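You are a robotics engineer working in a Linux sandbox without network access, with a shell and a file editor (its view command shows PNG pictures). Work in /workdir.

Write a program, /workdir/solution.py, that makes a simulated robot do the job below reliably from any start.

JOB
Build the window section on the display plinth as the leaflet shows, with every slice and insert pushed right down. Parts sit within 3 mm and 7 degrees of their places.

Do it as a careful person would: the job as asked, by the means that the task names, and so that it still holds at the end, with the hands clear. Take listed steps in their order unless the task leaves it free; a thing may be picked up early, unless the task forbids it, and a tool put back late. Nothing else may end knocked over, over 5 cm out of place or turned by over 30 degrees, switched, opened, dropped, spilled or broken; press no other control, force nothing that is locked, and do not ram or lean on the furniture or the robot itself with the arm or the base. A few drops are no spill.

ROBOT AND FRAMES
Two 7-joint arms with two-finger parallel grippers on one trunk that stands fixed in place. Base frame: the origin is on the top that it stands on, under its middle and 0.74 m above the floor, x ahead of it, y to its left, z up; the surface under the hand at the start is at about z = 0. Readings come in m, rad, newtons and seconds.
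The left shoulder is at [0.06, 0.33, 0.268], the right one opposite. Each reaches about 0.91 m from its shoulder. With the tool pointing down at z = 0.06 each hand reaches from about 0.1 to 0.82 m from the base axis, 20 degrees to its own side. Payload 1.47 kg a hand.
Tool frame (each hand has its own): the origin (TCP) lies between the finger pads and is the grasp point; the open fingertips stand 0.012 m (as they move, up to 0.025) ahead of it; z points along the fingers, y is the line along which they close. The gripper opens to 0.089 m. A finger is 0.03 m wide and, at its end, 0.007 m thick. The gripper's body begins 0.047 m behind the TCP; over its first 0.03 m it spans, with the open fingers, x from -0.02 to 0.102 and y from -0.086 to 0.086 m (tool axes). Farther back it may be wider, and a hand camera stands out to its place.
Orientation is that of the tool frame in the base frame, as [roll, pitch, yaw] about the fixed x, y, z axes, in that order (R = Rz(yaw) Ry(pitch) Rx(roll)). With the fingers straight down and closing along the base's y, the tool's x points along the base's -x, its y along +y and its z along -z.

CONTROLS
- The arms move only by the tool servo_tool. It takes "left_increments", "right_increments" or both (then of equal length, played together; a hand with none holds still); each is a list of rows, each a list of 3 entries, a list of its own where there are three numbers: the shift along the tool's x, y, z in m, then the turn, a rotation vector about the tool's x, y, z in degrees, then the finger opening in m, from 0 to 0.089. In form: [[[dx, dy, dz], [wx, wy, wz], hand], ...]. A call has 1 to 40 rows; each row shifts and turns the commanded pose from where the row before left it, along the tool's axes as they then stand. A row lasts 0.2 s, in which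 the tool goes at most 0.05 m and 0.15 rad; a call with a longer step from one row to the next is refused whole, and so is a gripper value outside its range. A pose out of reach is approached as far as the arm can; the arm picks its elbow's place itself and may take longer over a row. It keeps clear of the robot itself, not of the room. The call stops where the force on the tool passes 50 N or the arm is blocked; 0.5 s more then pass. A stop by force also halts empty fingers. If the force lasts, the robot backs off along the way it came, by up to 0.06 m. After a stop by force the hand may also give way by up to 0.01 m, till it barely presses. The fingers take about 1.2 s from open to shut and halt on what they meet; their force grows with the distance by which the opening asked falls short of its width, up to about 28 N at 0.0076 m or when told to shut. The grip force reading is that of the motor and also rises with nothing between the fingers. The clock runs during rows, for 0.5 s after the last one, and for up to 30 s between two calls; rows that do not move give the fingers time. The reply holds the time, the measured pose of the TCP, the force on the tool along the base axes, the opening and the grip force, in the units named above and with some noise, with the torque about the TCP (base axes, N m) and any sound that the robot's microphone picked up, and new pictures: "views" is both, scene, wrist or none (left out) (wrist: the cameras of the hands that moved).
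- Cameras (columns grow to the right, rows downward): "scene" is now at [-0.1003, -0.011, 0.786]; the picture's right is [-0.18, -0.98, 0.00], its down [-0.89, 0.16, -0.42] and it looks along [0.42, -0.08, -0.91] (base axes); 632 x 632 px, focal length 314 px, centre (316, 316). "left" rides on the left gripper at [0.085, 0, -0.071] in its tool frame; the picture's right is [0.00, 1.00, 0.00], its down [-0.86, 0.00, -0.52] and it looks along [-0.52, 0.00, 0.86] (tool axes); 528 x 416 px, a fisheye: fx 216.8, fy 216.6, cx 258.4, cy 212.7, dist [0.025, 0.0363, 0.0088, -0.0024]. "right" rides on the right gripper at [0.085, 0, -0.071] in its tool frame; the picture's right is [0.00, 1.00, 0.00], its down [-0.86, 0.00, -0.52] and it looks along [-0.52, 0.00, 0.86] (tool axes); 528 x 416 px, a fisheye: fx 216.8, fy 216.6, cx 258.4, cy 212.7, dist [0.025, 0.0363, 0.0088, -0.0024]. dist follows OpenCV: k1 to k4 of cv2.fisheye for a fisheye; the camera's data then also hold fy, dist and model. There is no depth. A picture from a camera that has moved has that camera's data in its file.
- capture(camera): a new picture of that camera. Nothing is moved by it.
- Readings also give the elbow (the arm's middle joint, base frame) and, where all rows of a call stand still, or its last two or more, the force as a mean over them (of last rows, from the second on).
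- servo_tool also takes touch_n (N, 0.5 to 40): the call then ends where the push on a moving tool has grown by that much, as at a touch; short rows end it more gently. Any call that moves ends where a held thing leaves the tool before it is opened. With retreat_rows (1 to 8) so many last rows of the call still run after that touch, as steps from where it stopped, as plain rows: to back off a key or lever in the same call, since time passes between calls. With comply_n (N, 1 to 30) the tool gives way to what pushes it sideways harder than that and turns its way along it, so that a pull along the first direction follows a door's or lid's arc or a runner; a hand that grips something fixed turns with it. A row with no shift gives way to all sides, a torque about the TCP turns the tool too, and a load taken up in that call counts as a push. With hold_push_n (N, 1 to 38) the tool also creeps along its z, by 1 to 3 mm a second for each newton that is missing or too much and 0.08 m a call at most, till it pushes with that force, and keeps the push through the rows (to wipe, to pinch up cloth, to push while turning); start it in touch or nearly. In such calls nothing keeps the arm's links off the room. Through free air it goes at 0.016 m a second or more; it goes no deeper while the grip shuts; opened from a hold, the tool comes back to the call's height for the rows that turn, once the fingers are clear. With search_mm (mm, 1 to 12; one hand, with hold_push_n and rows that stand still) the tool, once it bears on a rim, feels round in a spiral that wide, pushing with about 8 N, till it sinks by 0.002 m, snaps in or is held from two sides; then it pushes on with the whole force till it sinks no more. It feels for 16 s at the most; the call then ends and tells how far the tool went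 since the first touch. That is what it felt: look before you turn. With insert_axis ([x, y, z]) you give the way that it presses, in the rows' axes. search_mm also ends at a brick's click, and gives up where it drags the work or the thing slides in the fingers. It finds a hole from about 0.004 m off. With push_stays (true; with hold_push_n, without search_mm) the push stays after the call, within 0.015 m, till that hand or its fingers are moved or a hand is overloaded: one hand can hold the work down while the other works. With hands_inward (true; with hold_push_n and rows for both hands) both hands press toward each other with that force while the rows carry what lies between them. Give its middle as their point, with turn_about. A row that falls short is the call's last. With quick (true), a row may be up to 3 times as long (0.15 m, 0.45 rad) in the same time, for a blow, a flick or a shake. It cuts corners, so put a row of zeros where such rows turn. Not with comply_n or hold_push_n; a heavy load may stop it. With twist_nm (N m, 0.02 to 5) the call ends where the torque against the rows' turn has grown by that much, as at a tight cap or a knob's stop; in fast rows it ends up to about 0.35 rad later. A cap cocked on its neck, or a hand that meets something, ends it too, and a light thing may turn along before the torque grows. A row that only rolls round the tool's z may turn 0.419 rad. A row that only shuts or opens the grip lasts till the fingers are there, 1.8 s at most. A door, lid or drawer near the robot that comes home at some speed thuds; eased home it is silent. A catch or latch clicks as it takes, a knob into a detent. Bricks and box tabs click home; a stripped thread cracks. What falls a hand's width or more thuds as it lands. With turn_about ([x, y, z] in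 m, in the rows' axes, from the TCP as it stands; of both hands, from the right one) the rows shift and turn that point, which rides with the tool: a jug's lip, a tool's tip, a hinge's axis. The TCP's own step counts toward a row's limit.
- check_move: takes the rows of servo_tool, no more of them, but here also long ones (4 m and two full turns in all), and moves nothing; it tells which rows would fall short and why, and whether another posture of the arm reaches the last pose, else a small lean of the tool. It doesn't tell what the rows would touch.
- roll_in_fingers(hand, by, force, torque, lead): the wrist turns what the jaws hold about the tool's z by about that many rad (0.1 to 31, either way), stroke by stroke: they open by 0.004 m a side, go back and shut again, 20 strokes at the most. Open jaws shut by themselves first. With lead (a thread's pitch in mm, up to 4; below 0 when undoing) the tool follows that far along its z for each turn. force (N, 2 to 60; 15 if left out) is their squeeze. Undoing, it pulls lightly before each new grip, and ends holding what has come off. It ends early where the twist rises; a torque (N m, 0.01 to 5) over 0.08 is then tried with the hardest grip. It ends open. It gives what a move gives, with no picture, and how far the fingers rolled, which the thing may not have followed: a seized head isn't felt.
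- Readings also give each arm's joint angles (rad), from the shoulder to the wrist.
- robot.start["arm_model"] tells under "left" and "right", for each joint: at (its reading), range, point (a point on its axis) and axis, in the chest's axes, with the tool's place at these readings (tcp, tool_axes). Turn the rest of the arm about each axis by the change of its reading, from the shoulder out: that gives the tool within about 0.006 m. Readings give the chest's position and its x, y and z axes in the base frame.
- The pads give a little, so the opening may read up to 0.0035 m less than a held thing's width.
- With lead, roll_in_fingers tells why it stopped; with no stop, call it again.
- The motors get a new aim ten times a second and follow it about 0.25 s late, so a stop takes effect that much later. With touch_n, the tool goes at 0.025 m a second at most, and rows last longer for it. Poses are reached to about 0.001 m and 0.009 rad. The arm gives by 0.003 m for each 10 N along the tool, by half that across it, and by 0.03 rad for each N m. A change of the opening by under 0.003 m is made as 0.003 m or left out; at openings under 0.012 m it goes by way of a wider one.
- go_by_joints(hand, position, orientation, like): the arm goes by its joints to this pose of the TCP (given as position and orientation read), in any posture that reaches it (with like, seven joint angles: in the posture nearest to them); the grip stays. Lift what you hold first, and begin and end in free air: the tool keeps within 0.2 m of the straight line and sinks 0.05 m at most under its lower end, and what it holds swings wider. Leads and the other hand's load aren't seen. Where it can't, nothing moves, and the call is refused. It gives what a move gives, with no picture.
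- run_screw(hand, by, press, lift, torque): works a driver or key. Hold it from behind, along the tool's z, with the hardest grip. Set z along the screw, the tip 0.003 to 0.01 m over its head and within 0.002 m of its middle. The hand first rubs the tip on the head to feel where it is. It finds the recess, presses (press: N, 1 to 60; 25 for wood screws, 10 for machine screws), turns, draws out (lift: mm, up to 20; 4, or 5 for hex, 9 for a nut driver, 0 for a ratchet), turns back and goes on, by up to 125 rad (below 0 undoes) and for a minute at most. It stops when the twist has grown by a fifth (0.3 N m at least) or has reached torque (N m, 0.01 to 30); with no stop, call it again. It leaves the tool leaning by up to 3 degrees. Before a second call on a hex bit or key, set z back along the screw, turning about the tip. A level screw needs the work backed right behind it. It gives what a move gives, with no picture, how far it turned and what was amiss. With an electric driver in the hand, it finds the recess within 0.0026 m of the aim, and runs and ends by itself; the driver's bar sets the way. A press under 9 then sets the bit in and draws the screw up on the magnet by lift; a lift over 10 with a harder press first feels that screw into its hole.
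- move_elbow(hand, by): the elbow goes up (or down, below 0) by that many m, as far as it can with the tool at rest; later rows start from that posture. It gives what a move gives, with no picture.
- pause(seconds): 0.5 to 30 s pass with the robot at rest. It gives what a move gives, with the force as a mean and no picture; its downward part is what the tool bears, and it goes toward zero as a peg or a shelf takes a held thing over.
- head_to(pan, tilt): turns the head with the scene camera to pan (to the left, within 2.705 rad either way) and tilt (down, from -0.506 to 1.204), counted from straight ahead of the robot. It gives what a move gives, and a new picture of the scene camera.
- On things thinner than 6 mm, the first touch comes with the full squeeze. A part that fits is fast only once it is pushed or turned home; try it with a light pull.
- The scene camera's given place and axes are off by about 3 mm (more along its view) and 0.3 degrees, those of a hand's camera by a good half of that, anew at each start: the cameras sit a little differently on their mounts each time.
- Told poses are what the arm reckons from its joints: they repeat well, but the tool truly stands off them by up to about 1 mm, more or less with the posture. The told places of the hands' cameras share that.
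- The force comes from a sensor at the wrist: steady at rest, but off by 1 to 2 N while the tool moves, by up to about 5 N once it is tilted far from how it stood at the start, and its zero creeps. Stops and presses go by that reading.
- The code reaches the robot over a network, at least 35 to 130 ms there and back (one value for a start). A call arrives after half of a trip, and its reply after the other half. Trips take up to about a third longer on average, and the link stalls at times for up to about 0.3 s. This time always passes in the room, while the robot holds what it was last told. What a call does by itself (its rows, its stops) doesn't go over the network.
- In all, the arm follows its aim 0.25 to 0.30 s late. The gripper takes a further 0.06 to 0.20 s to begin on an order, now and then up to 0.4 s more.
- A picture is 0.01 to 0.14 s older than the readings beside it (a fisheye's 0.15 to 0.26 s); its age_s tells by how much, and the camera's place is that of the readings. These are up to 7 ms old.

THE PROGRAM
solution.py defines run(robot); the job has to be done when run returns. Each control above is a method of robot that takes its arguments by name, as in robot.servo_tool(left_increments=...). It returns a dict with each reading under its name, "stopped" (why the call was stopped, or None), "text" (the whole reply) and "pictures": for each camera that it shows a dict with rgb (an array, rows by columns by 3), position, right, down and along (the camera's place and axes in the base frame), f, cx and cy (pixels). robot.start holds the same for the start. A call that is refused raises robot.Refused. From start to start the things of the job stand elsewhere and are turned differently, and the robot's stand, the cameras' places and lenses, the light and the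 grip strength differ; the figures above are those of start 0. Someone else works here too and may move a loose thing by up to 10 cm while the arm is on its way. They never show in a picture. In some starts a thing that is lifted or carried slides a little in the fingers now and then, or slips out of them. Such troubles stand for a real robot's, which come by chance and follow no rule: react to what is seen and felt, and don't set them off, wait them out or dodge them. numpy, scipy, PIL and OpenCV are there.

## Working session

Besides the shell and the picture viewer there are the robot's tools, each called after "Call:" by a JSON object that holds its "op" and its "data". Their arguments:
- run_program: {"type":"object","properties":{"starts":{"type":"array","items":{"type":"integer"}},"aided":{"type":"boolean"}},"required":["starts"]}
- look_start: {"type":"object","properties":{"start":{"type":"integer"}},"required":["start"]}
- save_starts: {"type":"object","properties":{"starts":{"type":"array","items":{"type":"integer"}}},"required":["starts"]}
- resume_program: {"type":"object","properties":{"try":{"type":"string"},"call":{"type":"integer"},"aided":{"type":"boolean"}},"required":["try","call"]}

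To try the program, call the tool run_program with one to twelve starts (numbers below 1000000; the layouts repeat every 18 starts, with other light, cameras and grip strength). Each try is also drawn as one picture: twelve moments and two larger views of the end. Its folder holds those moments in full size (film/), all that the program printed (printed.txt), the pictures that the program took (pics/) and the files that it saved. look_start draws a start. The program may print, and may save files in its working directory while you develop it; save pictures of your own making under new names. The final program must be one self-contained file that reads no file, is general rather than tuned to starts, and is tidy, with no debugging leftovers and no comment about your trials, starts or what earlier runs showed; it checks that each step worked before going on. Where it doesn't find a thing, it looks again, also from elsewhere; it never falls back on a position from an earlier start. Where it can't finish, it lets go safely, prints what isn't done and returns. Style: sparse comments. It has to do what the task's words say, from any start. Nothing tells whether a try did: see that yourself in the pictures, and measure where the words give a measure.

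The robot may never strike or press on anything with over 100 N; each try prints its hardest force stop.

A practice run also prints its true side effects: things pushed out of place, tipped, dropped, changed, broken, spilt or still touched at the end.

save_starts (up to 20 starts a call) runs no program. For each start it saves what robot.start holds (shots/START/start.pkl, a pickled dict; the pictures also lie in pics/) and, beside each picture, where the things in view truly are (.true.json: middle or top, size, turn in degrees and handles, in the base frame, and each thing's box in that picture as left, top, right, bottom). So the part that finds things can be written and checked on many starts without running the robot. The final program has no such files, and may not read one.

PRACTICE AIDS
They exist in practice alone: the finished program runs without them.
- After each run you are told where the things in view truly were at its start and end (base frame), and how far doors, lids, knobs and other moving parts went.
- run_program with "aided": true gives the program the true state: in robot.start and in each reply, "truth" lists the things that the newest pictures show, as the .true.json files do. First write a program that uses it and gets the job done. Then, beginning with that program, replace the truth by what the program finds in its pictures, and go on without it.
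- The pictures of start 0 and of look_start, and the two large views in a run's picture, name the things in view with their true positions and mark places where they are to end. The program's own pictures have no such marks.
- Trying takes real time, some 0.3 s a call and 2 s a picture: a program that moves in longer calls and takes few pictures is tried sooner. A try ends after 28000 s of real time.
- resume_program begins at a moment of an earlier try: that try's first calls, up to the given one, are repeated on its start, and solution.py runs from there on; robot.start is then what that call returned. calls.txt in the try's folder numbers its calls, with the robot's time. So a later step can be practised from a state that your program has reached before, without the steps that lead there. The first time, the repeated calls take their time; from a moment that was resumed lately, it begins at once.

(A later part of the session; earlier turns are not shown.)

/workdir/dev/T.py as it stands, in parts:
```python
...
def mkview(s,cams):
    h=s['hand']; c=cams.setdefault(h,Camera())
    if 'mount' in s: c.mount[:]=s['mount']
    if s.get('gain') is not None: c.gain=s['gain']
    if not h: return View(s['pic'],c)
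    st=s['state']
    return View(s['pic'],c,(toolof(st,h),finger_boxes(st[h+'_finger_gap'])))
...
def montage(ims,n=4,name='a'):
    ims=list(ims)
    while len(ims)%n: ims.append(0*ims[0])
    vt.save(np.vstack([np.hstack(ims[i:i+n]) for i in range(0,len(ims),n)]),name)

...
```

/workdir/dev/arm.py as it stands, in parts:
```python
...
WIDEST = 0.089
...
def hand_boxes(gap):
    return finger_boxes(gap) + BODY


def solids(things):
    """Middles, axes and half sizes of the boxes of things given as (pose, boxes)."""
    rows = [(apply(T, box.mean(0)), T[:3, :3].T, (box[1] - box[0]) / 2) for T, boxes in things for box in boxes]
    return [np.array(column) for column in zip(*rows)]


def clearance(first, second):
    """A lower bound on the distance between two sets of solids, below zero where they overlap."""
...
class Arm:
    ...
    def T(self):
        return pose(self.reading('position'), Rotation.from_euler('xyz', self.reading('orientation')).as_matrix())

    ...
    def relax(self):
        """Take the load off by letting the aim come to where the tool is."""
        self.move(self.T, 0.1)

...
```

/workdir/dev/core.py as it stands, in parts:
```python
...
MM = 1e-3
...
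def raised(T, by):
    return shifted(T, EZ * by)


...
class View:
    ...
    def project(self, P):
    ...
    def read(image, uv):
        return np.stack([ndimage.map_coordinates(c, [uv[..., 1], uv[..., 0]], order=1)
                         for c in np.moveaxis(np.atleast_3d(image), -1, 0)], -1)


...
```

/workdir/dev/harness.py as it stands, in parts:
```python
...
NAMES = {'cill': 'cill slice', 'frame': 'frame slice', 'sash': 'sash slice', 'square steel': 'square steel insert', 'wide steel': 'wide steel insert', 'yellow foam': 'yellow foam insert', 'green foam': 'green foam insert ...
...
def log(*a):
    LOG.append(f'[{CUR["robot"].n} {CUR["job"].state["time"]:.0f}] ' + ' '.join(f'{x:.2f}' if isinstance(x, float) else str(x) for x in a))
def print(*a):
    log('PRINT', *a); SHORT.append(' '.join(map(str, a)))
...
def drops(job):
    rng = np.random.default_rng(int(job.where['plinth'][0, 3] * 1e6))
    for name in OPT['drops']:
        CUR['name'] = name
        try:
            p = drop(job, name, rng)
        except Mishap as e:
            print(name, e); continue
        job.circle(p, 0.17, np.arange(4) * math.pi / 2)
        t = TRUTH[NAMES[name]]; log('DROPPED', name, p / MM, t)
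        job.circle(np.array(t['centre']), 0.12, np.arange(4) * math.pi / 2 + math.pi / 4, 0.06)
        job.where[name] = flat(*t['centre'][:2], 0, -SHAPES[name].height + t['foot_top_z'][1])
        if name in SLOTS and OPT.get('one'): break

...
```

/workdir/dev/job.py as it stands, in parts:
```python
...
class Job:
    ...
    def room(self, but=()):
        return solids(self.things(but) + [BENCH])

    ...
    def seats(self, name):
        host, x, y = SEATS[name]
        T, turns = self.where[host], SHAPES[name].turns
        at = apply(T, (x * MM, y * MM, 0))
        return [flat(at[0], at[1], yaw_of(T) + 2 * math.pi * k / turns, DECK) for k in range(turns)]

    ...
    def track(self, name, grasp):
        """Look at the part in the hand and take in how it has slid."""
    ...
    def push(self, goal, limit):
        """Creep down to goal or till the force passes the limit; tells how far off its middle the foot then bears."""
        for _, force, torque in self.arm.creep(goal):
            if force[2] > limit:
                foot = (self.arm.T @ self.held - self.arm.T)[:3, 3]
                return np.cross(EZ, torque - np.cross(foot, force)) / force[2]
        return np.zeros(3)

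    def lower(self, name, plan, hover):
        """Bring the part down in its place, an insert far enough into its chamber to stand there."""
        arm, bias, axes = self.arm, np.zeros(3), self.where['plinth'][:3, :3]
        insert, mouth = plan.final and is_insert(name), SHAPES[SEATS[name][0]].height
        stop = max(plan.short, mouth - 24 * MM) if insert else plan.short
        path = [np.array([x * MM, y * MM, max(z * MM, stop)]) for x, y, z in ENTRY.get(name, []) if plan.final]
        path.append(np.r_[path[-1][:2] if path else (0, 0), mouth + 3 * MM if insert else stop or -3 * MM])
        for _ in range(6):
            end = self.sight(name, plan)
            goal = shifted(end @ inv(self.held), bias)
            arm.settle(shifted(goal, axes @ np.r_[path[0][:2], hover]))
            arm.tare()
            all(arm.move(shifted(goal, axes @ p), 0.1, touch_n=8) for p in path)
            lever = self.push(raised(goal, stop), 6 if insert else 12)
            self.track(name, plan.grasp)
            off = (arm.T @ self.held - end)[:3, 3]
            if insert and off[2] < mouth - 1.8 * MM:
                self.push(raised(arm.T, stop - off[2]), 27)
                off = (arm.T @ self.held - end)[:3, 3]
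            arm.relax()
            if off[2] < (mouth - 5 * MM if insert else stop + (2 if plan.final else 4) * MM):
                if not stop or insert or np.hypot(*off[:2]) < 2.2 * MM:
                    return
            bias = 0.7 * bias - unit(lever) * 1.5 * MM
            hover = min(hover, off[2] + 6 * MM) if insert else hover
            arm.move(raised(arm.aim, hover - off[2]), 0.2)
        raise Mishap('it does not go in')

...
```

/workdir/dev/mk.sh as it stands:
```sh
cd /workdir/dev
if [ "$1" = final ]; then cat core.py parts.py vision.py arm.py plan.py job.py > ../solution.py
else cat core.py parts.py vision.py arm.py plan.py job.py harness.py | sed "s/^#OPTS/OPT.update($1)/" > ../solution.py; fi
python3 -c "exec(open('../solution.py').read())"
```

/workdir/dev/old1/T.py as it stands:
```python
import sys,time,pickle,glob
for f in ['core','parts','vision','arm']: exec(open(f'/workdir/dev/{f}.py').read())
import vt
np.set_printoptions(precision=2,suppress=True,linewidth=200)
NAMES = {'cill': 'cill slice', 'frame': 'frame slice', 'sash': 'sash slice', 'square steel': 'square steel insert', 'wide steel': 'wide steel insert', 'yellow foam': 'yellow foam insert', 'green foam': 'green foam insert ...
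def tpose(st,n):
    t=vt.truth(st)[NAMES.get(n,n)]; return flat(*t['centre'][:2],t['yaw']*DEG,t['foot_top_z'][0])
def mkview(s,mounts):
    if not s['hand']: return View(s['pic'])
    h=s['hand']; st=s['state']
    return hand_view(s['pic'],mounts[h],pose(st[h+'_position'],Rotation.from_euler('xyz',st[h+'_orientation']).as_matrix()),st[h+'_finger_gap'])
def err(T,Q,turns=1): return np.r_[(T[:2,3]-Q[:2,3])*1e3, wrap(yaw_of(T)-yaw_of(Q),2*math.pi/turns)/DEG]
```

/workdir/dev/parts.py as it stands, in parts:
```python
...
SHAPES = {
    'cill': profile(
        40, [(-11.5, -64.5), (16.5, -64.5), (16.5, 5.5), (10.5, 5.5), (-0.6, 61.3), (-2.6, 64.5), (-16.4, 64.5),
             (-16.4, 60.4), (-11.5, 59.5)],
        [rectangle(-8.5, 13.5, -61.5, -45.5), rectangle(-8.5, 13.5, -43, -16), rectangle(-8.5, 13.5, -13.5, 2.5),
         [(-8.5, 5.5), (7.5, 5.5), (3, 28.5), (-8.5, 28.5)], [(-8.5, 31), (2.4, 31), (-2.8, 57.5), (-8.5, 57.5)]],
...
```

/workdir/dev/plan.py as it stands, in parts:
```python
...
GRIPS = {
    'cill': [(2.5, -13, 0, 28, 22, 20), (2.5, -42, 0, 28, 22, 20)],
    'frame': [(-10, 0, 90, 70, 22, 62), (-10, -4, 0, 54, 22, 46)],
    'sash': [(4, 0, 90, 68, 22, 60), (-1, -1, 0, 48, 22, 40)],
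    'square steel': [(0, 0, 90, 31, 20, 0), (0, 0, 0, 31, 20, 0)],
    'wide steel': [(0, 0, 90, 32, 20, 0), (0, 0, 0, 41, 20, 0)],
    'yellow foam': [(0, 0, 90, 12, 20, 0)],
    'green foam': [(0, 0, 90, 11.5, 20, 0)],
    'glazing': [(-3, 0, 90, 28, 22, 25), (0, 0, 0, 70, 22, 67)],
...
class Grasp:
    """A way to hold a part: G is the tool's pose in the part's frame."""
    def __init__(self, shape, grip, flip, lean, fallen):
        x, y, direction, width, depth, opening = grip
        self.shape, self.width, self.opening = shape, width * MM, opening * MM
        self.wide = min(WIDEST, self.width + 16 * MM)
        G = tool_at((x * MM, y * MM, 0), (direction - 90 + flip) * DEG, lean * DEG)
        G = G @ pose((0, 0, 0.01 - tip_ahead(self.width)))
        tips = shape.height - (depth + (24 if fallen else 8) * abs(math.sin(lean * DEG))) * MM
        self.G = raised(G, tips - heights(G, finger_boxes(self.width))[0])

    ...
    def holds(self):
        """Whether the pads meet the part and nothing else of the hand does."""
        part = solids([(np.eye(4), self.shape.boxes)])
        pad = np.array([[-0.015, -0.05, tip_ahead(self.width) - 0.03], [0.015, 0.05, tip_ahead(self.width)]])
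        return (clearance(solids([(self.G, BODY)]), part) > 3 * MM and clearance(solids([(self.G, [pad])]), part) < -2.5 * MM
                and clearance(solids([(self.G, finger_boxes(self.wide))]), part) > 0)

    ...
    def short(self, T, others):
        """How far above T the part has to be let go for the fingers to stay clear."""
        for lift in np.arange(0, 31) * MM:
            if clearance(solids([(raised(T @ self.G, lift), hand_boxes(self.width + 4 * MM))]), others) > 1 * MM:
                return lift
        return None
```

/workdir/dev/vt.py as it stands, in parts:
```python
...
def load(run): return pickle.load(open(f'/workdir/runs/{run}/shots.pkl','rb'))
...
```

```bash
cd /workdir/dev; grep -h "stop:\|PRINT" ../runs/030_start2/log.txt ../runs/030_start8/log.txt | head -20; ls ../runs/032_start8; cat > J.py <<'E'
exec(open('/workdir/dev/T.py').read())
for f in ['plan','job']: exec(open(f'/workdir/dev/{f}.py').read())
class FakeRobot:
    def __init__(s,start): s.start=start
def snapjob(f):
    st=pickle.load(open('/workdir/shots/0/start.pkl','rb'))
    job=Job(FakeRobot(st))
    mine, arms, k, tr = pickle.load(open(f,'rb'))
    job.__dict__.update(mine); job.arm = job.arms[k]
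    for arm, d in zip(job.arms, arms):
        arm.camera.__dict__.update(d.pop('camera')); arm.__dict__.update(d)
    return job
E
cat > t21.py <<'E'
exec(open('J.py').read())
job=snapjob(glob.glob('../runs/032_start8/snap_green*')[0])
name='green foam'; shape=SHAPES[name]; T=job.where[name]; room=job.room([name])
for lean in (0,-15):
  for flip in (0,180):
    g=Grasp(shape,GRIPS[name][0],flip,lean,False)
    print(lean,flip,g.room(T,room)/MM,g.holds(),[g.short(e,room) for e in job.seats(name)])
    for n in job.where:
        r=solids([(job.where[n],SHAPES[n].boxes)])
        c=g.room(T,r)
        e=job.seats(name)[0]
        c2=clearance(solids([(raised(e @ g.G, 0.03), hand_boxes(g.width + 4 * MM))]), r)
        if min(c,c2)<0.005: print('   ',n,c/MM,c2/MM)
E
python3 t21.py
```

```text
[75 140]    stop: stopped in row 6 (left hand): the force on the tool changed by as much
[100 183]    stop: stopped in row 5 (right hand): the force on the tool changed by as muc
[110 205] PRINT sash: it is not where it was
[155 280]    stop: stopped in row 7 (left hand): the held thing left the tool; the comman
[156 283] PRINT sash: the lift was cut short
[188 333]    stop: stopped in row 5 (right hand): the force on the tool changed by as muc
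[201 350]    stop: stopped in row 5 (right hand): the held thing left the tool; the comma
[202 353] PRINT square steel: the lift was cut short
[337 546]    stop: stopped in row 3 (left hand): the held thing left the tool; the comman
[394 633] PRINT yellow foam: no arm can take it
[394 633] PRINT yellow foam: no arm can take it
[394 633] PRINT yellow foam: no arm can take it
[394 633] PRINT yellow foam: no arm can take it
[394 633] PRINT yellow foam: no arm can take it
[394 633] PRINT yellow foam: no arm can take it
[394 633] PRINT yellow foam: no arm can take it
[394 633] PRINT yellow foam: no arm can take it
[394 633] PRINT Stopped: the yellow foam could not be fitted
[77 141]    stop: stopped in row 6 (left hand): the force on the tool changed by as much
[104 179]    stop: stopped in row 5 (right hand): the force on the tool changed by as muc
calls.txt
film
film.png
log.txt
pics
printed.txt
shots.pkl
snap_cill_61_87.4.pkl
snap_frame_84_149.5.pkl
snap_greenfoam_377_569.3.pkl
snap_sash_131_208.9.pkl
snap_squaresteel_183_296.6.pkl
snap_widesteel_245_384.3.pkl
snap_yellowfoam_306_470.1.pkl
solution.py
0 0 1.0456447273133884 True [np.float64(0.026000000000000002), np.float64(0.026000000000000002)]
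    green foam -1.734723475976807e-15 120.73158063465459
    bridge 1.0456447273133884 127.09961586457021
0 180 1.0456447273133926 True [np.float64(0.026000000000000002), np.float64(0.026000000000000002)]
    green foam -3.469446951953614e-15 120.73185543020095
    bridge 1.0456447273133926 127.09961586457021
-15 0 1.1972178898107428 True [np.float64(0.028), np.float64(0.028)]
    green foam -8.673617379884035e-15 120.73188986579505
    bridge 1.1972178898107428 126.82870959935171
    wide steel 100.93240840635191 3.863562215957933
-15 180 1.0456447273133684 True [np.float64(0.028), np.float64(0.028)]
    green foam -6.938893903907228e-15 137.01791754955656
    bridge 1.0456447273133684 146.2314881100362
    wide steel 122.36123115919231 3.8637804812011454
```

```bash
cd /workdir/dev; python3 - <<'E'
s=open('plan.py').read()
s=s.replace("self.wide = min(WIDEST, self.width + 16 * MM)","self.wide = min(WIDEST, self.width + (16 if fallen or width > 15 else 11) * MM)")
s=s.replace("'green foam': [(0, 0, 90, 11.5, 20, 0)],","'green foam': [(0, 0, 90, 11.5, 19, 0)],")
open('plan.py','w').write(s)
E
python3 t21.py; sh mk.sh ""
```

```text
0 0 3.5456447273108873 True [np.float64(0.025), np.float64(0.025)]
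    green foam -5.204170427930421e-15 120.73558532897675
    bridge 3.5456447273108873 127.0995923581518
0 180 3.545644727310888 True [np.float64(0.025), np.float64(0.025)]
    green foam -6.938893903907228e-15 120.73586212451222
    bridge 3.545644727310888 127.09959235815182
-15 0 3.7264087515027478 True [np.float64(0.027), np.float64(0.027)]
    green foam -6.938893903907228e-15 120.73588958629452
    bridge 3.7264087515027478 126.84467070935831
    wide steel 100.93667010631525 4.863562215391235
-15 180 3.545644727310871 True [np.float64(0.027), np.float64(0.027)]
    green foam -1.0408340855860843e-14 137.19610701382945
    bridge 3.545644727310871 146.48375162569818
    wide steel 122.6200502042945 4.863780480634447
```

Call:
{"op": "resume_program", "data": {"try": "032_start8", "call": 377, "aided": true}}

```text
start 8: the program ran to its end; ended at 1337 s after 538 calls; force stops 0; side effects: none; picture: runs/033_start8/film.png
truly, at the start (base frame, m): cill slice middle [0.389, 0.218, 0.02], turned -90.0 degrees; frame slice middle [0.181, -0.265, 0.025], turned -116.0 degrees; sash slice middle [0.194, 0.171, 0.03], turned 3.0 degrees; bead slice middle [0.298, -0.411, 0.045], turned -123.0 degrees; glazing slice middle [0.407, -0.322, 0.038], turned 128.0 degrees; square steel insert middle [0.591, -0.364, 0.037], turned 71.0 degrees; wide steel insert middle [0.598, 0.329, 0.042], turned -118.0 degrees; yellow foam insert middle [0.528, -0.025, 0.04], turned -3.0 degrees; green foam insert middle [0.526, -0.067, 0.045], turned -3.0 degrees; blue glazing bridge middle [0.523, -0.106, 0.052], turned -93.0 degrees; display plinth middle [0.36, -0.05, 0.016], turned -90.0 degrees; insert holder middle [0.526, -0.067, 0.011], turned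 -93.0 degrees; leaflet middle [0.704, -0.114, 0.133], turned -87.0 degrees
truly, at the end (base frame, m): cill slice middle [0.368, 0.046, 0.038], turned -90.0 degrees; frame slice middle [0.338, -0.008, 0.043], turned -90.0 degrees; sash slice middle [0.324, -0.058, 0.048], turned -90.0 degrees; bead slice middle [0.298, -0.411, 0.045], turned -123.0 degrees; glazing slice middle [0.328, -0.124, 0.056], turned -90.0 degrees; square steel insert middle [0.339, -0.006, 0.056], turned 90.0 degrees; wide steel insert middle [0.325, -0.058, 0.06], turned -90.0 degrees; yellow foam insert middle [0.313, 0.002, 0.053], turned 90.0 degrees; green foam insert middle [0.3, -0.057, 0.058], turned 90.0 degrees; blue glazing bridge middle [0.46, -0.107, 0.034], turned -97.0 degrees
bridge: it does not go in; bridge: it is not to be seen; bridge: it is not to be seen; bridge: it is not to be seen; bridge: it is not to be seen; bridge: it is not to be seen; bridge: it is not to be seen; bridge: it is not to be seen; bridge: it is not to be seen; Stopped: the bridge could not be fitted | built 8 real 676
```

```bash
cd /workdir/runs; cut -c1-230 033_start8/log.txt | head -90
```

```text
[379 569] --- green foam right cost 0.7 w 0.0115 lean 0->-0 yaw -183->-90 short 25 final True
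[386 582]   match take green foam 2 q 0.70 moved [ 0.5  0.6 -0.   0.5 -0.1 -0.8] err [-0.5  0.8 -0.1] yaw -0.7 tilt 1/0
[392 590]   track green foam slid [0.  0.  0.  0.  0.2 0. ] q 0.70 err [-0.2 -0.3  0.3] yaw 0.3 tilt 1/1 gap 7.10
[394 594]   track green foam slid [-0.5  0.   0.3  0.   0.2 -0. ] q 0.70 err [ 0.2 -0.1 -0.6] yaw -0.4 tilt 1/1 gap 7.10
[396 596]   track green foam slid [0.  0.  0.3 0.  0.2 0. ] q 0.70 err [ 0.3 -0.1 -0.7] yaw -0.4 tilt 1/0 gap 7.10
[396 596]   sight green foam [-0.3 -0.7  0.   0.  -0.   0. ] q [0.85]
[404 608]    creep 24.9:-0 22.4:0 20.2:1 20.2:5 20.2:10 side [-1.3  0. ] xy [-0.2  0.4] gap 7.10
[404 608]    lever [ 10.3 -11.9] limit 6
[405 609]   track green foam slid [-0.   0.  -0.3 -0.  -0.4  0. ] q 0.85 err [ 0.3  0.1 -0.5] yaw -0.4 tilt 0/0 gap 7.10
[410 616]    creep 20.4:17 19.2:20 16.5:20 14.6:25 12.9:28 side [-0.3 -1.6] xy [ 0.1 -0.8] gap 7.10
[410 616]    lever [1.5 3.2] limit 27
[414 621]   match inspect green foam 1 q 0.75 moved [-0.1 -0.2  0.   0.1 -0.  -0.1] err [-0.7  0.  -0.1] yaw -0.2 tilt 0/0
[417 625]   match inspect green foam 2 q 0.82 moved [ 0.  -0.2  0.2  0.1 -0.1 -0. ] err [-0.7  0.1  0.1] yaw -0.1 tilt 0/0
[441 659]    creep 53.2:0 50.7:0 50.4:5 50.3:10 50.3:15 50.2:21 50.2:25 48.8:28 46.4:28 41.9:28 37.6:28 33.0:28 28.0:28 24.3:28 19.3:28 14.0:28 9.8:28 5.4:28 0.3:28 side [0.6 0.2] xy [ 0.9 -0.8] gap 13.60
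[444 663]   match inspect green foam 1 q 0.52 moved [-0.1 -0.5 -0.1  0.4 -0.1 -0. ] err [-1.2 -0.  -0.1] yaw -0.1 tilt 0/1
[447 667]   match inspect green foam 2 q 0.82 moved [-0.1 -0.6 -0.1  0.4 -0.1 -0.1] err [-1.1 -0.  -0.1] yaw -0.1 tilt 0/1
[449 667] --- glazing right cost 0.1 w 0.028 lean 0->-0 yaw -232->-90 short 0 final True
[451 674]   match take glazing 1 q 0.80 moved [-1.2 -0.3  0.   0.   0.  -0.1] err [ 0.4 -0.5 -0.5] yaw -0.4 tilt 0/0
[458 684]   track glazing slid [-0.   0.7 -0.3  0.1 -0.   0.1] q 0.72 err [-0.1 -0.6  0.7] yaw -0.4 tilt 0/0 gap 27.90
[460 689]   track glazing slid [-0.4 -0.6  0.1  0.2 -0.   0. ] q 0.71 err [ 0.1 -0.1 -0.1] yaw -0.3 tilt 1/1 gap 27.90
[462 692]   track glazing slid [ 0.  -0.1 -0.1 -0.1  0.2  0. ] q 0.74 err [-0.3  0.7  0.5] yaw -0.3 tilt 0/0 gap 27.90
[462 692]   sight glazing [-0. -0.  0.  0.  0.  0.] q [0.0]
[471 704]    lever [0. 0.] limit 12
[472 705]   track glazing slid [-0.3  0.   0.   0.  -0.2  0. ] q 0.86 err [-0.3  0.6 -0.3] yaw -0.4 tilt 0/0 gap 27.90
[476 710]   match inspect glazing 1 q 0.84 moved [-0.4  0.1 -0.3  0.1  0.1 -0. ] err [-0.4  0.8 -0.3] yaw -0.4 tilt 0/0
[478 710] --- bridge right cost 0.1 w 0.005 lean 0->-0 yaw -183->-180 short 8 final True
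[485 722]   match take bridge 2 q 0.75 moved [ 0.5  0.2 -0.   0.  -0.3  0.2] err [ 0.  -0.4 -0.1] yaw -0.3 tilt 3/3
[490 730]   track bridge slid [ 0.5  0.  -0.6  0.   0.6  0. ] q 0.86 err [ 0.6 -0.  -0.2] yaw -0.2 tilt 3/3 gap 4.70
[492 733]   track bridge slid [ 0.  -0.   0.3  0.  -0.4  0. ] q 0.86 err [0.6 0.4 0.4] yaw -0.1 tilt 0/0 gap 4.70
[494 735]   track bridge slid [ 0.  -0.  -0.3  0.   0.   0. ] q 0.86 err [0.3 0.2 0.4] yaw -0.1 tilt 0/0 gap 4.70
[494 735]   sight bridge [-0. -0.  0.  0.  0. -0.] q [0.0]
[500 745]    creep -0.3:-0 side [ 0.1 -0.3] xy [-0.9 -0.1] gap 4.70
[500 745]    lever [0. 0.] limit 12
[501 746]   track bridge slid [-1.  -0.   2.1  0.  -4.8 -0. ] q 0.86 err [-5.9 -0.2 -1.2] yaw -0.1 tilt 5/0 gap 4.70
[504 750]   track bridge slid [ 1.   0.  -2.4 -0.   5.  -0. ] q 0.86 err [ 0.5 -0.3  0.1] yaw -0.1 tilt 0/0 gap 4.70
[504 750]   sight bridge [-0. -0.  0.  0.  0. -0.] q [0.0]
[509 760]    creep -0.2:-0 side [ 0.4 -0.2] xy [-0.2  0.4] gap 4.70
[509 760]    lever [0. 0.] limit 12
[510 760]   track bridge slid [-1.   0.   2.4  0.  -5.6  0. ] q 0.86 err [-5.8  0.3 -1.4] yaw -0.1 tilt 6/0 gap 4.70
[513 765]   track bridge slid [ 1.   0.  -2.4 -0.   5.2 -0. ] q 0.86 err [-0.1  0.1  0.5] yaw -0.1 tilt 0/0 gap 4.70
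[513 765]   sight bridge [-0. -0.  0.  0.  0. -0.] q [0.0]
[518 774]    creep -0.3:-0 side [-0.1  0. ] xy [ 0.1 -0.3] gap 4.70
[518 774]    lever [0. 0.] limit 12
[519 775]   track bridge slid [-1.   0.   1.2 -0.  -2.8  0. ] q 0.84 err [-3.1 -0.4 -0.4] yaw -0.1 tilt 3/0 gap 4.70
[522 780]   track bridge slid [ 1.   0.  -1.5  0.   3.6  0. ] q 0.84 err [ 1.2 -0.   0.7] yaw -0.1 tilt 1/0 gap 4.70
[522 780]   sight bridge [-0. -0.  0.  0.  0. -0.] q [0.0]
[527 788]    lever [0. 0.] limit 12
[528 789]   track bridge slid [-1.   0.   1.2  0.  -3.4  0. ] q 0.84 err [-3.4  0.5 -0.2] yaw -0.1 tilt 3/0 gap 4.70
[531 794]   track bridge slid [ 1.   0.  -1.2  0.   2.6  0. ] q 0.84 err [ 0.4 -0.3  0.7] yaw -0.1 tilt 1/0 gap 4.70
[531 794]   sight bridge [-0. -0.  0.  0.  0. -0.] q [0.0]
[535 801]    lever [0. 0.] limit 12
[536 802]   track bridge slid [-1.   0.   0.9  0.  -2.4  0. ] q 0.84 err [-2.8  0.4 -0.7] yaw -0.1 tilt 3/0 gap 4.70
[539 807]   track bridge slid [ 1.   0.  -0.9  0.   2.4  0. ] q 0.84 err [0.7 0.2 0.8] yaw -0.1 tilt 0/0 gap 4.70
[539 807]   sight bridge [-0. -0.  0.  0.  0. -0.] q [0.0]
[543 814]    lever [0. 0.] limit 12
[544 815]   track bridge slid [ 1.   0.   1.8  0.  -6.6  0. ] q 0.84 err [-4.6  0.7 -0.8] yaw -0.1 tilt 7/0 gap 4.70
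[553 830] PRINT bridge: it does not go in
[565 850]   locate bridge q 0.23 [ 490.3 -108.1    0. ] err [30.3 -1.1 13. ] yaw 8.8 tilt 0/93
[565 850]   match take_stock bridge 4 q 0.13 moved [ -82.9   -0.8    0.    -0.4    1.5 -179.1] err [64.  -2.1 18. ] yaw 4.7 tilt 1/93
[565 850] PRINT bridge: it is not to be seen
[615 920]   locate bridge q 0.21 [ 477.2 -109.2    0. ] err [17.2 -2.2 13. ] yaw 3.1 tilt 0/93
[615 920]   match take_stock bridge 16 q 0.14 moved [ -82.9   -0.1   -0.     6.8   -1.5 -179.6] err [61.5 -5.7 17.8] yaw 4.1 tilt 4/93
[615 920] PRINT bridge: it is not to be seen
[665 990]   locate bridge q 0.20 [ 476.7 -109.9    0. ] err [16.7 -2.9 13. ] yaw 3.6 tilt 0/93
[665 990]   match take_stock bridge 16 q 0.17 moved [-2.3 -0.4 -0.   0.1  2.   0.9] err [67.4 79.9 17.9] yaw 4.7 tilt 2/93
[665 990] PRINT bridge: it is not to be seen
[715 1059]   locate bridge q 0.21 [ 477. -110.    0.] err [17. -3. 13.] yaw 3.0 tilt 0/93
[715 1059]   match take_stock bridge 16 q 0.18 moved [-86.3   2.3  -0.   -3.7   1.2 177.9] err [59.3 -7.3 17.9] yaw 1.7 tilt 2/93
[715 1059] PRINT bridge: it is not to be seen
[765 1128]   locate bridge q 0.21 [ 477.1 -109.9   -0. ] err [17.1 -2.9 13. ] yaw 2.8 tilt 0/93
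[765 1128]   match take_stock bridge 16 q 0.29 moved [ -81.4    0.3    0.     3.2   -1.1 -179.8] err [61.5 -2.3 17.9] yaw 4.0 tilt 2/93
[765 1128] PRINT bridge: it is not to be seen
[815 1198]   locate bridge q 0.21 [ 477.2 -109.7    0. ] err [17.2 -2.7 13. ] yaw 3.0 tilt 0/93
[815 1198]   match take_stock bridge 16 q 0.22 moved [-81.1   0.1  -0.   -3.3   0.7 178.7] err [62.  -2.1 17.9] yaw 2.5 tilt 2/93
[815 1198] PRINT bridge: it is not to be seen
[865 1268]   locate bridge q 0.21 [ 477.1 -109.8    0. ] err [17.1 -2.8 13. ] yaw 3.1 tilt 0/93
[865 1268]   match take_stock bridge 16 q 0.18 moved [-86.2   2.6  -0.   -3.6   1.5 178.2] err [58.8 -7.2 17.9] yaw 2.0 tilt 3/93
[865 1268] PRINT bridge: it is not to be seen
[915 1337]   locate bridge q 0.20 [ 477.8 -110.3   -0. ] err [17.8 -3.3 13. ] yaw 2.4 tilt 0/93
[915 1337]   match take_stock bridge 16 q 0.17 moved [-2.3 -0.9 -0.  -0.1  1.8  0.6] err [67.8 79.6 18. ] yaw 4.4 tilt 2/93
[915 1337] PRINT bridge: it is not to be seen
[915 1337] PRINT Stopped: the bridge could not be fitted
```

```bash
cd /workdir/dev; python3 - <<'E'
s=open('job.py').read()
s=s.replace("""            lever = self.push(raised(goal, stop), 6 if insert else 12)
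            self.track(name, plan.grasp)
""","""            lever = self.push(raised(goal, stop), 6 if insert else 12)
            if name == 'bridge' and (arm.T @ self.held - end)[2, 3] < stop + 10 * MM:
                return arm.relax()
            self.track(name, plan.grasp)
""")
open('job.py','w').write(s)
E
sh mk.sh ""
```

```text
(no output)
```

Call:
{"op": "run_program", "data": {"starts": [0,1,3,4], "aided": true}}

```text
start 0: the program ran to its end; ended at 805 s after 554 calls; force stops 0; side effects: none; picture: runs/034_start0/film.png
truly, at the start (base frame, m): cill slice middle [0.3, 0.052, 0.02], turned -63.0 degrees; frame slice middle [0.193, -0.376, 0.025], turned 104.0 degrees; sash slice middle [0.066, 0.163, 0.03], turned -20.0 degrees; bead slice middle [0.306, -0.45, 0.045], turned -81.0 degrees; glazing slice middle [0.381, -0.364, 0.038], turned -142.0 degrees; square steel insert middle [0.401, -0.465, 0.037], turned 31.0 degrees; wide steel insert middle [0.353, 0.256, 0.042], turned -18.0 degrees; yellow foam insert middle [0.416, -0.071, 0.04], turned 3.0 degrees; green foam insert middle [0.418, -0.113, 0.045], turned 3.0 degrees; blue glazing bridge middle [0.421, -0.153, 0.052], turned -87.0 degrees; display plinth middle [0.26, -0.15, 0.016], turned -90.0 degrees; insert holder middle [0.418, -0.113, 0.011], turned -87.0 degrees; leaflet middle [0.584, -0.181, 0.133], turned -94.0 degrees
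truly, at the end (base frame, m): cill slice middle [0.268, -0.054, 0.038], turned -90.0 degrees; frame slice middle [0.239, -0.108, 0.043], turned -90.0 degrees; sash slice middle [0.224, -0.159, 0.048], turned -90.0 degrees; bead slice middle [0.201, -0.192, 0.063], turned -87.0 degrees; glazing slice middle [0.227, -0.224, 0.056], turned -90.0 degrees; square steel insert middle [0.239, -0.106, 0.056], turned 0.0 degrees; wide steel insert middle [0.224, -0.158, 0.061], turned -90.0 degrees; yellow foam insert middle [0.214, -0.098, 0.053], turned 90.0 degrees; green foam insert middle [0.199, -0.157, 0.058], turned 90.0 degrees; blue glazing bridge middle [0.226, -0.185, 0.065], turned -90.0 degrees
 | built 10 real 1000

start 1: the program ran to its end; ended at 646 s after 453 calls; force stops 0; side effects: none; picture: runs/034_start1/film.png
truly, at the start (base frame, m): cill slice middle [0.313, 0.069, 0.02], turned -54.0 degrees; frame slice middle [0.231, -0.336, 0.025], turned 17.0 degrees; sash slice middle [0.344, 0.197, 0.03], turned -162.0 degrees; bead slice middle [0.353, -0.409, 0.045], turned -66.0 degrees; glazing slice middle [0.436, -0.366, 0.038], turned 157.0 degrees; square steel insert middle [0.295, -0.538, 0.037], turned 152.0 degrees; wide steel insert middle [0.378, 0.35, 0.042], turned 65.0 degrees; yellow foam insert middle [0.516, -0.043, 0.04], turned 5.0 degrees; green foam insert middle [0.52, -0.085, 0.045], turned 5.0 degrees; blue glazing bridge middle [0.523, -0.125, 0.052], turned -85.0 degrees; display plinth middle [0.36, -0.15, 0.016], turned -90.0 degrees; insert holder middle [0.52, -0.085, 0.011], turned -85.0 degrees; leaflet middle [0.693, -0.207, 0.133], turned -93.0 degrees
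truly, at the end (base frame, m): cill slice middle [0.368, -0.054, 0.038], turned -90.0 degrees; frame slice middle [0.339, -0.108, 0.044], turned -91.0 degrees; sash slice middle [0.324, -0.158, 0.048], turned -90.0 degrees; bead slice middle [0.353, -0.409, 0.045], turned -66.0 degrees; glazing slice middle [0.328, -0.224, 0.056], turned -90.0 degrees; square steel insert middle [0.339, -0.106, 0.056], turned 179.0 degrees; wide steel insert middle [0.324, -0.158, 0.061], turned 90.0 degrees; yellow foam insert middle [0.314, -0.098, 0.053], turned 89.0 degrees; green foam insert middle [0.3, -0.157, 0.058], turned 90.0 degrees; blue glazing bridge middle [0.328, -0.184, 0.065], turned -90.0 degrees; display plinth middle [0.36, -0.15, 0.016], turned -90.0 degrees; insert holder middle [0.519, -0.085, 0.011], turned -85.0 degrees; leaflet middle [0.693, -0.207, 0.133], turned -93.0 degrees
bridge: no arm can take it; bridge: no arm can take it; bridge: no arm can take it; bridge: no arm can take it; bridge: no arm can take it; bridge: no arm can take it; bridge: no arm can take it; bridge: no arm can take it; Stopped: the bridge could not be fitted | built 8 real 853

start 3: the program ran to its end; ended at 725 s after 482 calls; force stops 0; side effects: none; picture: runs/034_start3/film.png
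truly, at the start (base frame, m): cill slice middle [0.297, 0.078, 0.02], turned -57.0 degrees; frame slice middle [0.285, -0.384, 0.025], turned 80.0 degrees; sash slice middle [0.388, 0.241, 0.03], turned -56.0 degrees; bead slice middle [0.358, -0.453, 0.045], turned -91.0 degrees; glazing slice middle [0.555, -0.292, 0.038], turned -90.0 degrees; square steel insert middle [0.433, -0.504, 0.037], turned -10.0 degrees; wide steel insert middle [0.339, 0.328, 0.042], turned -179.0 degrees; yellow foam insert middle [0.534, -0.091, 0.04], turned -4.0 degrees; green foam insert middle [0.531, -0.133, 0.045], turned -4.0 degrees; blue glazing bridge middle [0.528, -0.172, 0.052], turned -94.0 degrees; display plinth middle [0.36, -0.15, 0.016], turned -90.0 degrees; insert holder middle [0.531, -0.133, 0.011], turned -94.0 degrees; leaflet middle [0.698, -0.039, 0.133], turned -94.0 degrees
truly, at the end (base frame, m): cill slice middle [0.367, -0.055, 0.038], turned -90.0 degrees; frame slice middle [0.337, -0.11, 0.043], turned -90.0 degrees; sash slice middle [0.323, -0.16, 0.048], turned -90.0 degrees; bead slice middle [0.358, -0.453, 0.045], turned -91.0 degrees; glazing slice middle [0.555, -0.292, 0.038], turned -90.0 degrees; square steel insert middle [0.447, -0.451, 0.015], turned -17.0 degrees; wide steel insert middle [0.339, 0.328, 0.042], turned -179.0 degrees; yellow foam insert middle [0.534, -0.091, 0.04], turned -4.0 degrees; green foam insert middle [0.531, -0.133, 0.045], turned -4.0 degrees; blue glazing bridge middle [0.528, -0.172, 0.052], turned -94.0 degrees
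square steel: the lift was cut short; square steel: the lift was cut short; square steel: it is not to be seen; square steel: it is not to be seen; square steel: it is not to be seen; square steel: it is not to be seen; square steel: it is not to be seen; square steel: it is not to be seen; square steel: it is not to be seen; Stopped: the square steel could not be fitted | built 3 real 709

start 4: the program ran to its end; ended at 791 s after 536 calls; force stops 0; side effects: none; picture: runs/034_start4/film.png
truly, at the start (base frame, m): cill slice middle [0.366, 0.111, 0.02], turned -97.0 degrees; frame slice middle [0.225, -0.304, 0.025], turned 6.0 degrees; sash slice middle [0.127, 0.205, 0.03], turned -88.0 degrees; bead slice middle [0.385, -0.446, 0.045], turned -122.0 degrees; glazing slice middle [0.407, -0.327, 0.038], turned 6.0 degrees; square steel insert middle [0.266, -0.401, 0.037], turned 31.0 degrees; wide steel insert middle [0.438, 0.26, 0.042], turned -11.0 degrees; yellow foam insert middle [0.465, -0.028, 0.04], turned 0.0 degrees; green foam insert middle [0.465, -0.07, 0.045], turned 0.0 degrees; blue glazing bridge middle [0.465, -0.11, 0.052], turned -90.0 degrees; display plinth middle [0.31, -0.1, 0.016], turned -90.0 degrees; insert holder middle [0.465, -0.07, 0.011], turned -90.0 degrees; leaflet middle [0.631, -0.091, 0.133], turned -84.0 degrees
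truly, at the end (base frame, m): cill slice middle [0.318, -0.005, 0.038], turned -90.0 degrees; frame slice middle [0.289, -0.059, 0.043], turned -91.0 degrees; sash slice middle [0.274, -0.109, 0.049], turned -90.0 degrees; bead slice middle [0.25, -0.143, 0.063], turned -90.0 degrees; glazing slice middle [0.277, -0.174, 0.056], turned -90.0 degrees; square steel insert middle [0.289, -0.056, 0.055], turned -1.0 degrees; wide steel insert middle [0.274, -0.109, 0.061], turned -90.0 degrees; yellow foam insert middle [0.264, -0.048, 0.053], turned 89.0 degrees; green foam insert middle [0.25, -0.108, 0.058], turned 90.0 degrees; blue glazing bridge middle [0.278, -0.135, 0.065], turned -90.0 degrees
frame: the lift was cut short; sash: it is not where it was | built 10 real 981
```

```bash
cd /workdir/runs; for r in 0 1 4; do echo == $r; awk '/--- bridge/{p=1} p' 034_start$r/log.txt | cut -c1-200 | head -34; done; echo; grep -n "stop:\|PRINT\|square" 034_start3/log.txt | cut -c1-200 | head -20
```

```text
== 0
[478 692] --- bridge right cost 0.2 w 0.005 lean 2->-0 yaw -177->-180 short 8 final True
[485 704]   match take bridge 2 q 0.85 moved [ 1.6  2.4  0.1  1.7 -1.2 -0.1] err [-0.  -0.1 -0. ] yaw 0.1 tilt 3/3
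[492 713]   track bridge slid [ 0.5 -0.  -0.3  0.   0.6  0. ] q 0.85 err [-0.1 -0.4 -0.1] yaw -0.0 tilt 3/3 gap 4.70
[494 716]   track bridge slid [ 0.  -0.  -0.3  0.  -0.2  0. ] q 0.85 err [-0.  -0.7  1. ] yaw 0.1 tilt 0/0 gap 4.70
[496 717]   track bridge slid [ 0.  -0.   0.  -0.   0.2 -0. ] q 0.85 err [-0.  -0.6  0.6] yaw 0.1 tilt 0/0 gap 4.70
[496 717]   sight bridge [-0.  0.  0.  0.  0. -0.] q [0.0]
[500 726]    creep -0.3:0 side [-0.4  1.1] xy [-0.2 -0.4] gap 4.70
[500 726]    lever [0. 0.] limit 12
[504 730]   match inspect bridge 1 q 0.72 moved [ 0.2  2.1 -2.1 -1.3 -0.2 -0.7] err [ 3.8 -0.1  6.3] yaw -0.6 tilt 1/0
[507 734]   match inspect bridge 2 q 0.76 moved [-0.8  0.3 -7.6  0.8  0.4 -1.1] err [0.3 0.3 0.9] yaw -1.0 tilt 1/0
[509 734] --- bead right cost 0.3 w 0.02 lean 0->-0 yaw -171->-180 short 11 final True
[511 740]   match take bead 1 q 0.89 moved [ 0.6 -0.2 -0.  -0.   0.   1.7] err [-0.3 -0.4 -0. ] yaw 1.4 tilt 0/0
[517 749]   track bead slid [ 0.1  0.   0.1  0.2  0.4 -0.1] q 0.82 err [ 0.  -0.8 -0.2] yaw 0.4 tilt 0/0 gap 19.90
[519 753]   track bead slid [ 0.1  0.  -0.4  0.   0.3  0. ] q 0.78 err [ 0.4 -0.1  0.2] yaw 0.3 tilt 1/0 gap 19.90
[521 755]   track bead slid [-0.   0.1 -0.1 -0.  -0.5  0. ] q 0.82 err [ 0.6 -0.5  0. ] yaw -0.2 tilt 1/1 gap 19.90
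[521 755]   sight bead [-0.  0.  0.  0.  0. -0.] q [0.0]
[528 766]    lever [0. 0.] limit 12
[529 766]   track bead slid [-0.1 -0.2  0.7  0.1 -0.6 -0.1] q 0.74 err [-0.8  0.3 -0.4] yaw -0.1 tilt 1/0 gap 19.90
[532 771]   track bead slid [ 0.2  0.  -0.1  0.1  1.2 -0. ] q 0.80 err [1.1 0.6 0.4] yaw -0.0 tilt 1/1 gap 19.90
[532 771]   sight bead [-0.  0.  0.  0.  0. -0.] q [0.0]
[537 780]    lever [0. 0.] limit 12
[538 781]   track bead slid [-0.1  0.1 -0.3 -0.  -1.1  0. ] q 0.73 err [-0.  -0.2  0.2] yaw 0.0 tilt 1/1 gap 19.90
[541 786]   track bead slid [ 0.  -0.  -0.3  0.   0.6 -0.1] q 0.80 err [ 0.6 -0.1  0.2] yaw 0.1 tilt 1/1 gap 19.90
[541 786]   sight bead [-0.  0.  0.  0.  0. -0.] q [0.0]
[547 795]    lever [0. 0.] limit 12
[548 796]   track bead slid [-0.1 -0.2  0.3  0.  -0.7 -0.1] q 0.75 err [0.1 0.3 0.3] yaw 0.1 tilt 1/0 gap 19.90
[552 800]   match inspect bead 1 q 0.82 moved [ 0.3  2.5 -9.2  0.5 -0.3  3.6] err [-0.2 -0.3  0.9] yaw 0.7 tilt 0/0
== 1
[426 607] --- bridge right cost 0.1 w 0.005 lean -0->-0 yaw -175->-180 short 8 final True
[433 619]   match take bridge 2 q 0.80 moved [ 0.3  0.7 -0.   0.1 -0.2  0.2] err [ 0.2 -0.2 -0. ] yaw 0.4 tilt 2/3
[439 627]   track bridge slid [ 1.   0.   2.7  0.  -0.2  0. ] q 0.81 err [ 0.8 -0.1  1.3] yaw 0.4 tilt 2/2 gap 4.90
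[441 630]   track bridge slid [-0.   0.   0.3  0.   0.4  0. ] q 0.81 err [ 0.8 -0.3  0.8] yaw -0.2 tilt 0/0 gap 4.90
[443 631]   track bridge slid [ 0.  -0.  -0.3  0.  -0.8  0. ] q 0.81 err [-0.  -0.2  0.4] yaw -0.2 tilt 1/0 gap 4.90
[443 631]   sight bridge [-0.  0.  0.  0.  0.  0.] q [0.0]
[446 638]    lever [0. 0.] limit 12
[450 642]   match inspect bridge 1 q 0.83 moved [ 0.4 -0.6 -9.7 -0.2 -0.   0.4] err [ 0.  -0.6 -0.4] yaw 0.2 tilt 0/0
[453 646]   match inspect bridge 2 q 0.76 moved [ 0.2 -1.8 -5.9 -0.8  0.2  0.9] err [-0.6 -0.5  3.4] yaw 0.6 tilt 1/0
[453 646] PRINT bridge: no arm can take it
[453 646] PRINT bridge: no arm can take it
[453 646] PRINT bridge: no arm can take it
[453 646] PRINT bridge: no arm can take it
[453 646] PRINT bridge: no arm can take it
[453 646] PRINT bridge: no arm can take it
[453 646] PRINT bridge: no arm can take it
[453 646] PRINT bridge: no arm can take it
[453 646] PRINT Stopped: the bridge could not be fitted
== 4
[482 709] --- bridge right cost 0.1 w 0.005 lean -0->-0 yaw -180->-180 short 8 final True
[489 722]   match take bridge 2 q 0.75 moved [-1.9 -1.4  0.1  0.2 -1.3 -0.7] err [-0.4 -0.  -0.1] yaw -0.3 tilt 4/4
[494 730]   track bridge slid [ 0.5  0.   2.4  0.  -0.2  0. ] q 0.80 err [-0.1  0.3 -0. ] yaw 0.4 tilt 4/4 gap 4.90
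[496 732]   track bridge slid [-0.   0.   0.   0.  -0.2  0. ] q 0.80 err [ 0.2 -0.1  0.1] yaw -0.3 tilt 0/0 gap 4.90
[498 734]   track bridge slid [0. 0. 0. 0. 0. 0.] q 0.80 err [-0.3  0.   0.2] yaw -0.3 tilt 0/0 gap 4.90
[498 734]   sight bridge [-0. -0.  0.  0.  0. -0.] q [0.0]
[501 741]    lever [0. 0.] limit 12
[505 746]   match inspect bridge 1 q 0.77 moved [ 0.3 -0.1 -8.3  0.  -0.1 -3.3] err [-0.2 -0.5  0.2] yaw -3.6 tilt 0/0
[508 750]   match inspect bridge 2 q 0.70 moved [ 0.4 -1.4 -7.5 -1.  -0.2 -3.2] err [-0.6 -0.5  1. ] yaw -3.5 tilt 1/0
[510 750] --- bead right cost 0.1 w 0.02 lean -0->-0 yaw -212->-180 short 11 final True
[512 756]   match take bead 1 q 0.85 moved [ 0.2  0.2  0.  -0.   0.   0.9] err [ 0.6 -0.3  0. ] yaw 1.0 tilt 0/0
[518 765]   track bead slid [-0.  -0.3 -0.1  0.3  0.2 -0.1] q 0.79 err [0.9 0.4 0.5] yaw -0.5 tilt 0/0 gap 20.30
[520 769]   track bead slid [ 0.1  0.1 -0.  -0.   0.  -0.1] q 0.84 err [ 0.8 -0.2 -0.5] yaw -0.5 tilt 0/0 gap 20.30
[522 771]   track bead slid [ 0.1  0.1 -0.2  0.   0.3 -0. ] q 0.83 err [1.2 0.3 0.2] yaw -0.5 tilt 0/0 gap 20.30
[522 771]   sight bead [-0. -0.  0.  0.  0. -0.] q [0.0]
[529 782]    lever [0. 0.] limit 12
[530 782]   track bead slid [-0.   0.1  0.2 -0.1 -0.7  0. ] q 0.76 err [ 0.7  0.2 -0.1] yaw -0.0 tilt 1/1 gap 20.30
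[534 788]   match inspect bead 1 q 0.80 moved [ -1.4   1.6 -10.5   0.5   0.5   0.1] err [0.7 0.2 0.5] yaw 0.1 tilt 0/0

8:[61 88]   locate square steel q 0.57 [ 432.5 -503.4   -0. ] err [-0.5  0.6 -0. ] yaw 0.5 tilt 0/0
42:[140 240] --- square steel right cost 0.0 w 0.031 lean 0->-0 yaw -100->-90 short 0 final True
43:[142 244]   match take square steel 1 q 0.73 moved [-0.5 -0.   0.  -0.  -0.  -0.4] err [-0.5  0.1 -0. ] yaw 0.1 tilt 0/0
44:[147 250]    stop: stopped in row 5 (right hand): the held thing left the tool; the comma z 135.00
45:[148 252] PRINT square steel: the lift was cut short
46:[160 269]   locate square steel q 0.69 [ 431.9 -504.9   -0. ] err [-0.1  0.1 -0. ] yaw 0.4 tilt 0/0
47:[162 269] --- square steel right cost 0.0 w 0.031 lean 0->-0 yaw -100->-90 short 0 final True
48:[164 280]   match take square steel 1 q 0.73 moved [ 0.  -0.  -0.   0.  -0.  -1.2] err [-0.1  0.1 -0. ] yaw -0.8 tilt 0/0
49:[169 285]    stop: stopped in row 6 (right hand): the held thing left the tool; the comma z 159.20
50:[170 288] PRINT square steel: the lift was cut short
51:[182 306]   locate square steel q 0.24 [ 560.9 -344.8    0. ] err [113.9 106.2  22. ] yaw 41.8 tilt 0/90
52:[182 306] PRINT square steel: it is not to be seen
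53:[232 379]   locate square steel q 0.22 [ 588.4 -126.3   -0. ] err [141.4 324.7  22. ] yaw 15.6 tilt 0/90
54:[232 379] PRINT square steel: it is not to be seen
55:[282 448]   locate square steel q 0.20 [ 476.8 -170.3   -0. ] err [ 29.8 280.7  22. ] yaw 27.7 tilt 0/90
56:[282 448] PRINT square steel: it is not to be seen
57:[332 517]   locate square steel q 0.19 [ 587.1 -126.4   -0. ] err [140.1 324.6  22. ] yaw 15.0 tilt 0/90
58:[332 517] PRINT square steel: it is not to be seen
59:[382 586]   locate square steel q 0.23 [ 585.9 -126.2   -0. ] err [138.9 324.8  22. ] yaw 13.9 tilt 0/90
60:[382 586] PRINT square steel: it is not to be seen
```

View /workdir/runs/034_start0/film.png

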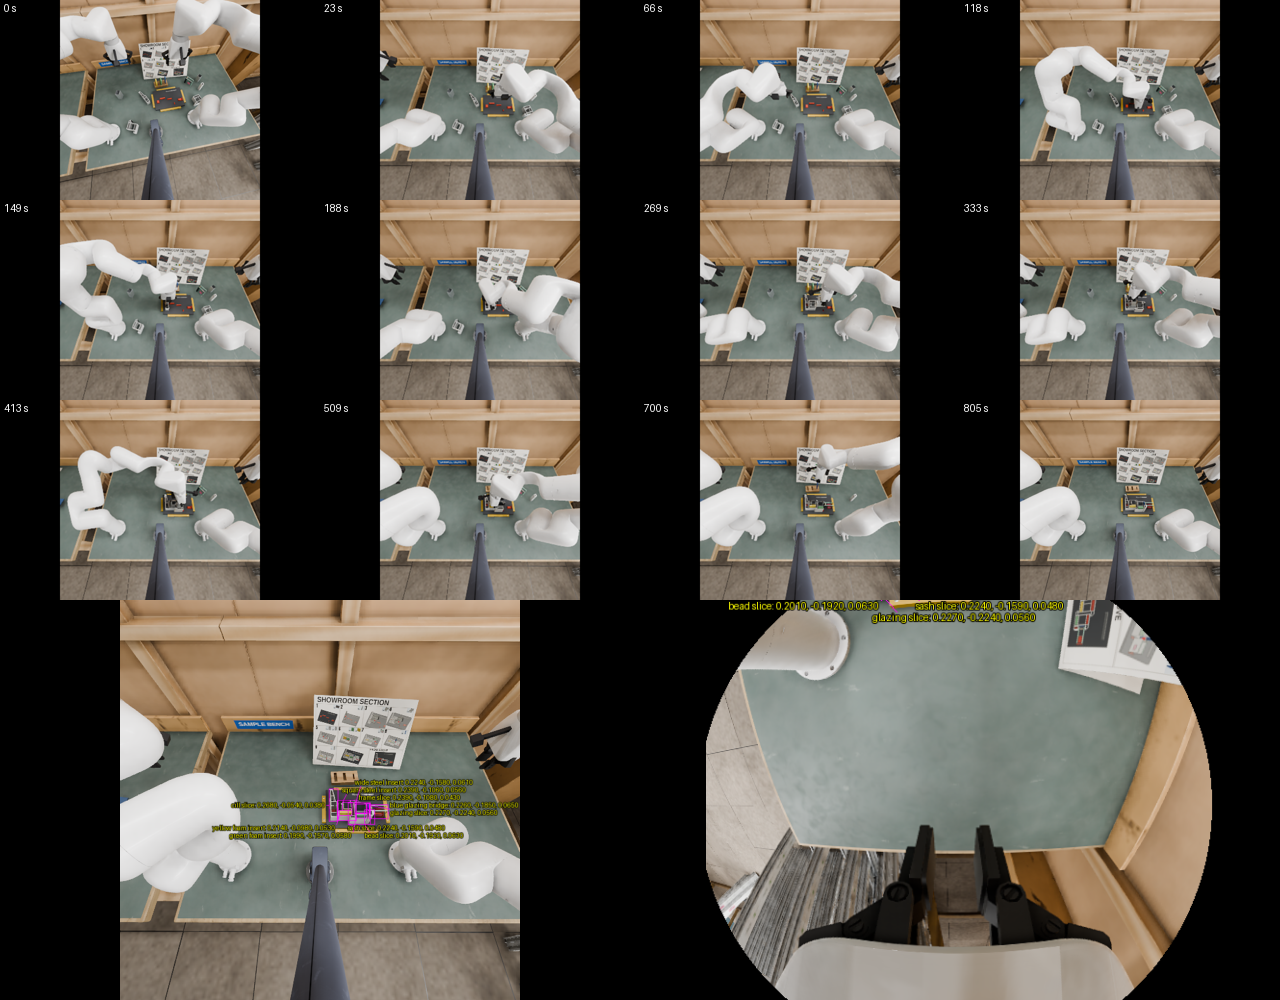

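```bash
cd /workdir/dev; cat > t22.py <<'E'
exec(open('J.py').read())
D=[]
for st in (0,1,3,4,6,12):
    S=vt.load(f'031_start{st}')
    for name in ['bridge','green foam','yellow foam','bead','glazing','square steel','wide steel']:
        s=[x for x in S if x['tag']=='circle '+name]
        if not s: continue
        t=s[-1]['truth'][NAMES[name]]
        line=[l for l in open(f'../runs/031_start{st}/log.txt') if 'DROPPED '+name in l]
        n=int(line[0][1:].split()[0]) if line else 0
        first=[x for x in s if x['call']<=n]; second=[x for x in s if x['call']>n]
        p=np.array(line[0].split(name)[1].split('[')[1].split(']')[0].split(),float)*MM
        D.append(dict(st=st,name=name,first=first,second=second,t=t,p=p))
        print(len(D)-1,st,name,len(first),len(second),np.array(t['centre'])*1e3,t['yaw'],t['tilt'],t['foot_top_z'],'dist %.0f'%(np.hypot(*(p-t['centre'])[:2])*1e3))
pickle.dump(D,open('../v/drops.pkl','wb'))
print(D[0]['t'])
ims=[]
for i,d in enumerate(D):
    if d['t']['tilt']<20: continue
    s=(d['second'] or d['first'])[0]; v=mkview(s,{})
    c=v.project(np.array(d['t']['centre'])); x,y=np.clip(c.astype(int),80,np.array([528,416])-80)
    im=np.clip(v.rgb[y-80:y+80,x-80:x+80],0,255).astype(np.uint8); im=cv2.resize(im,(200,200)); cv2.putText(im,str(i),(3,14),0,0.5,(255,0,255),1); ims.append(im)
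montage(ims,7)
E
python3 t22.py
```

```text
Traceback (most recent call last):
  File "/workdir/dev/t22.py", line 16, in <module>
    print(D[0]['t'])
          ~^^^
IndexError: list index out of range
```

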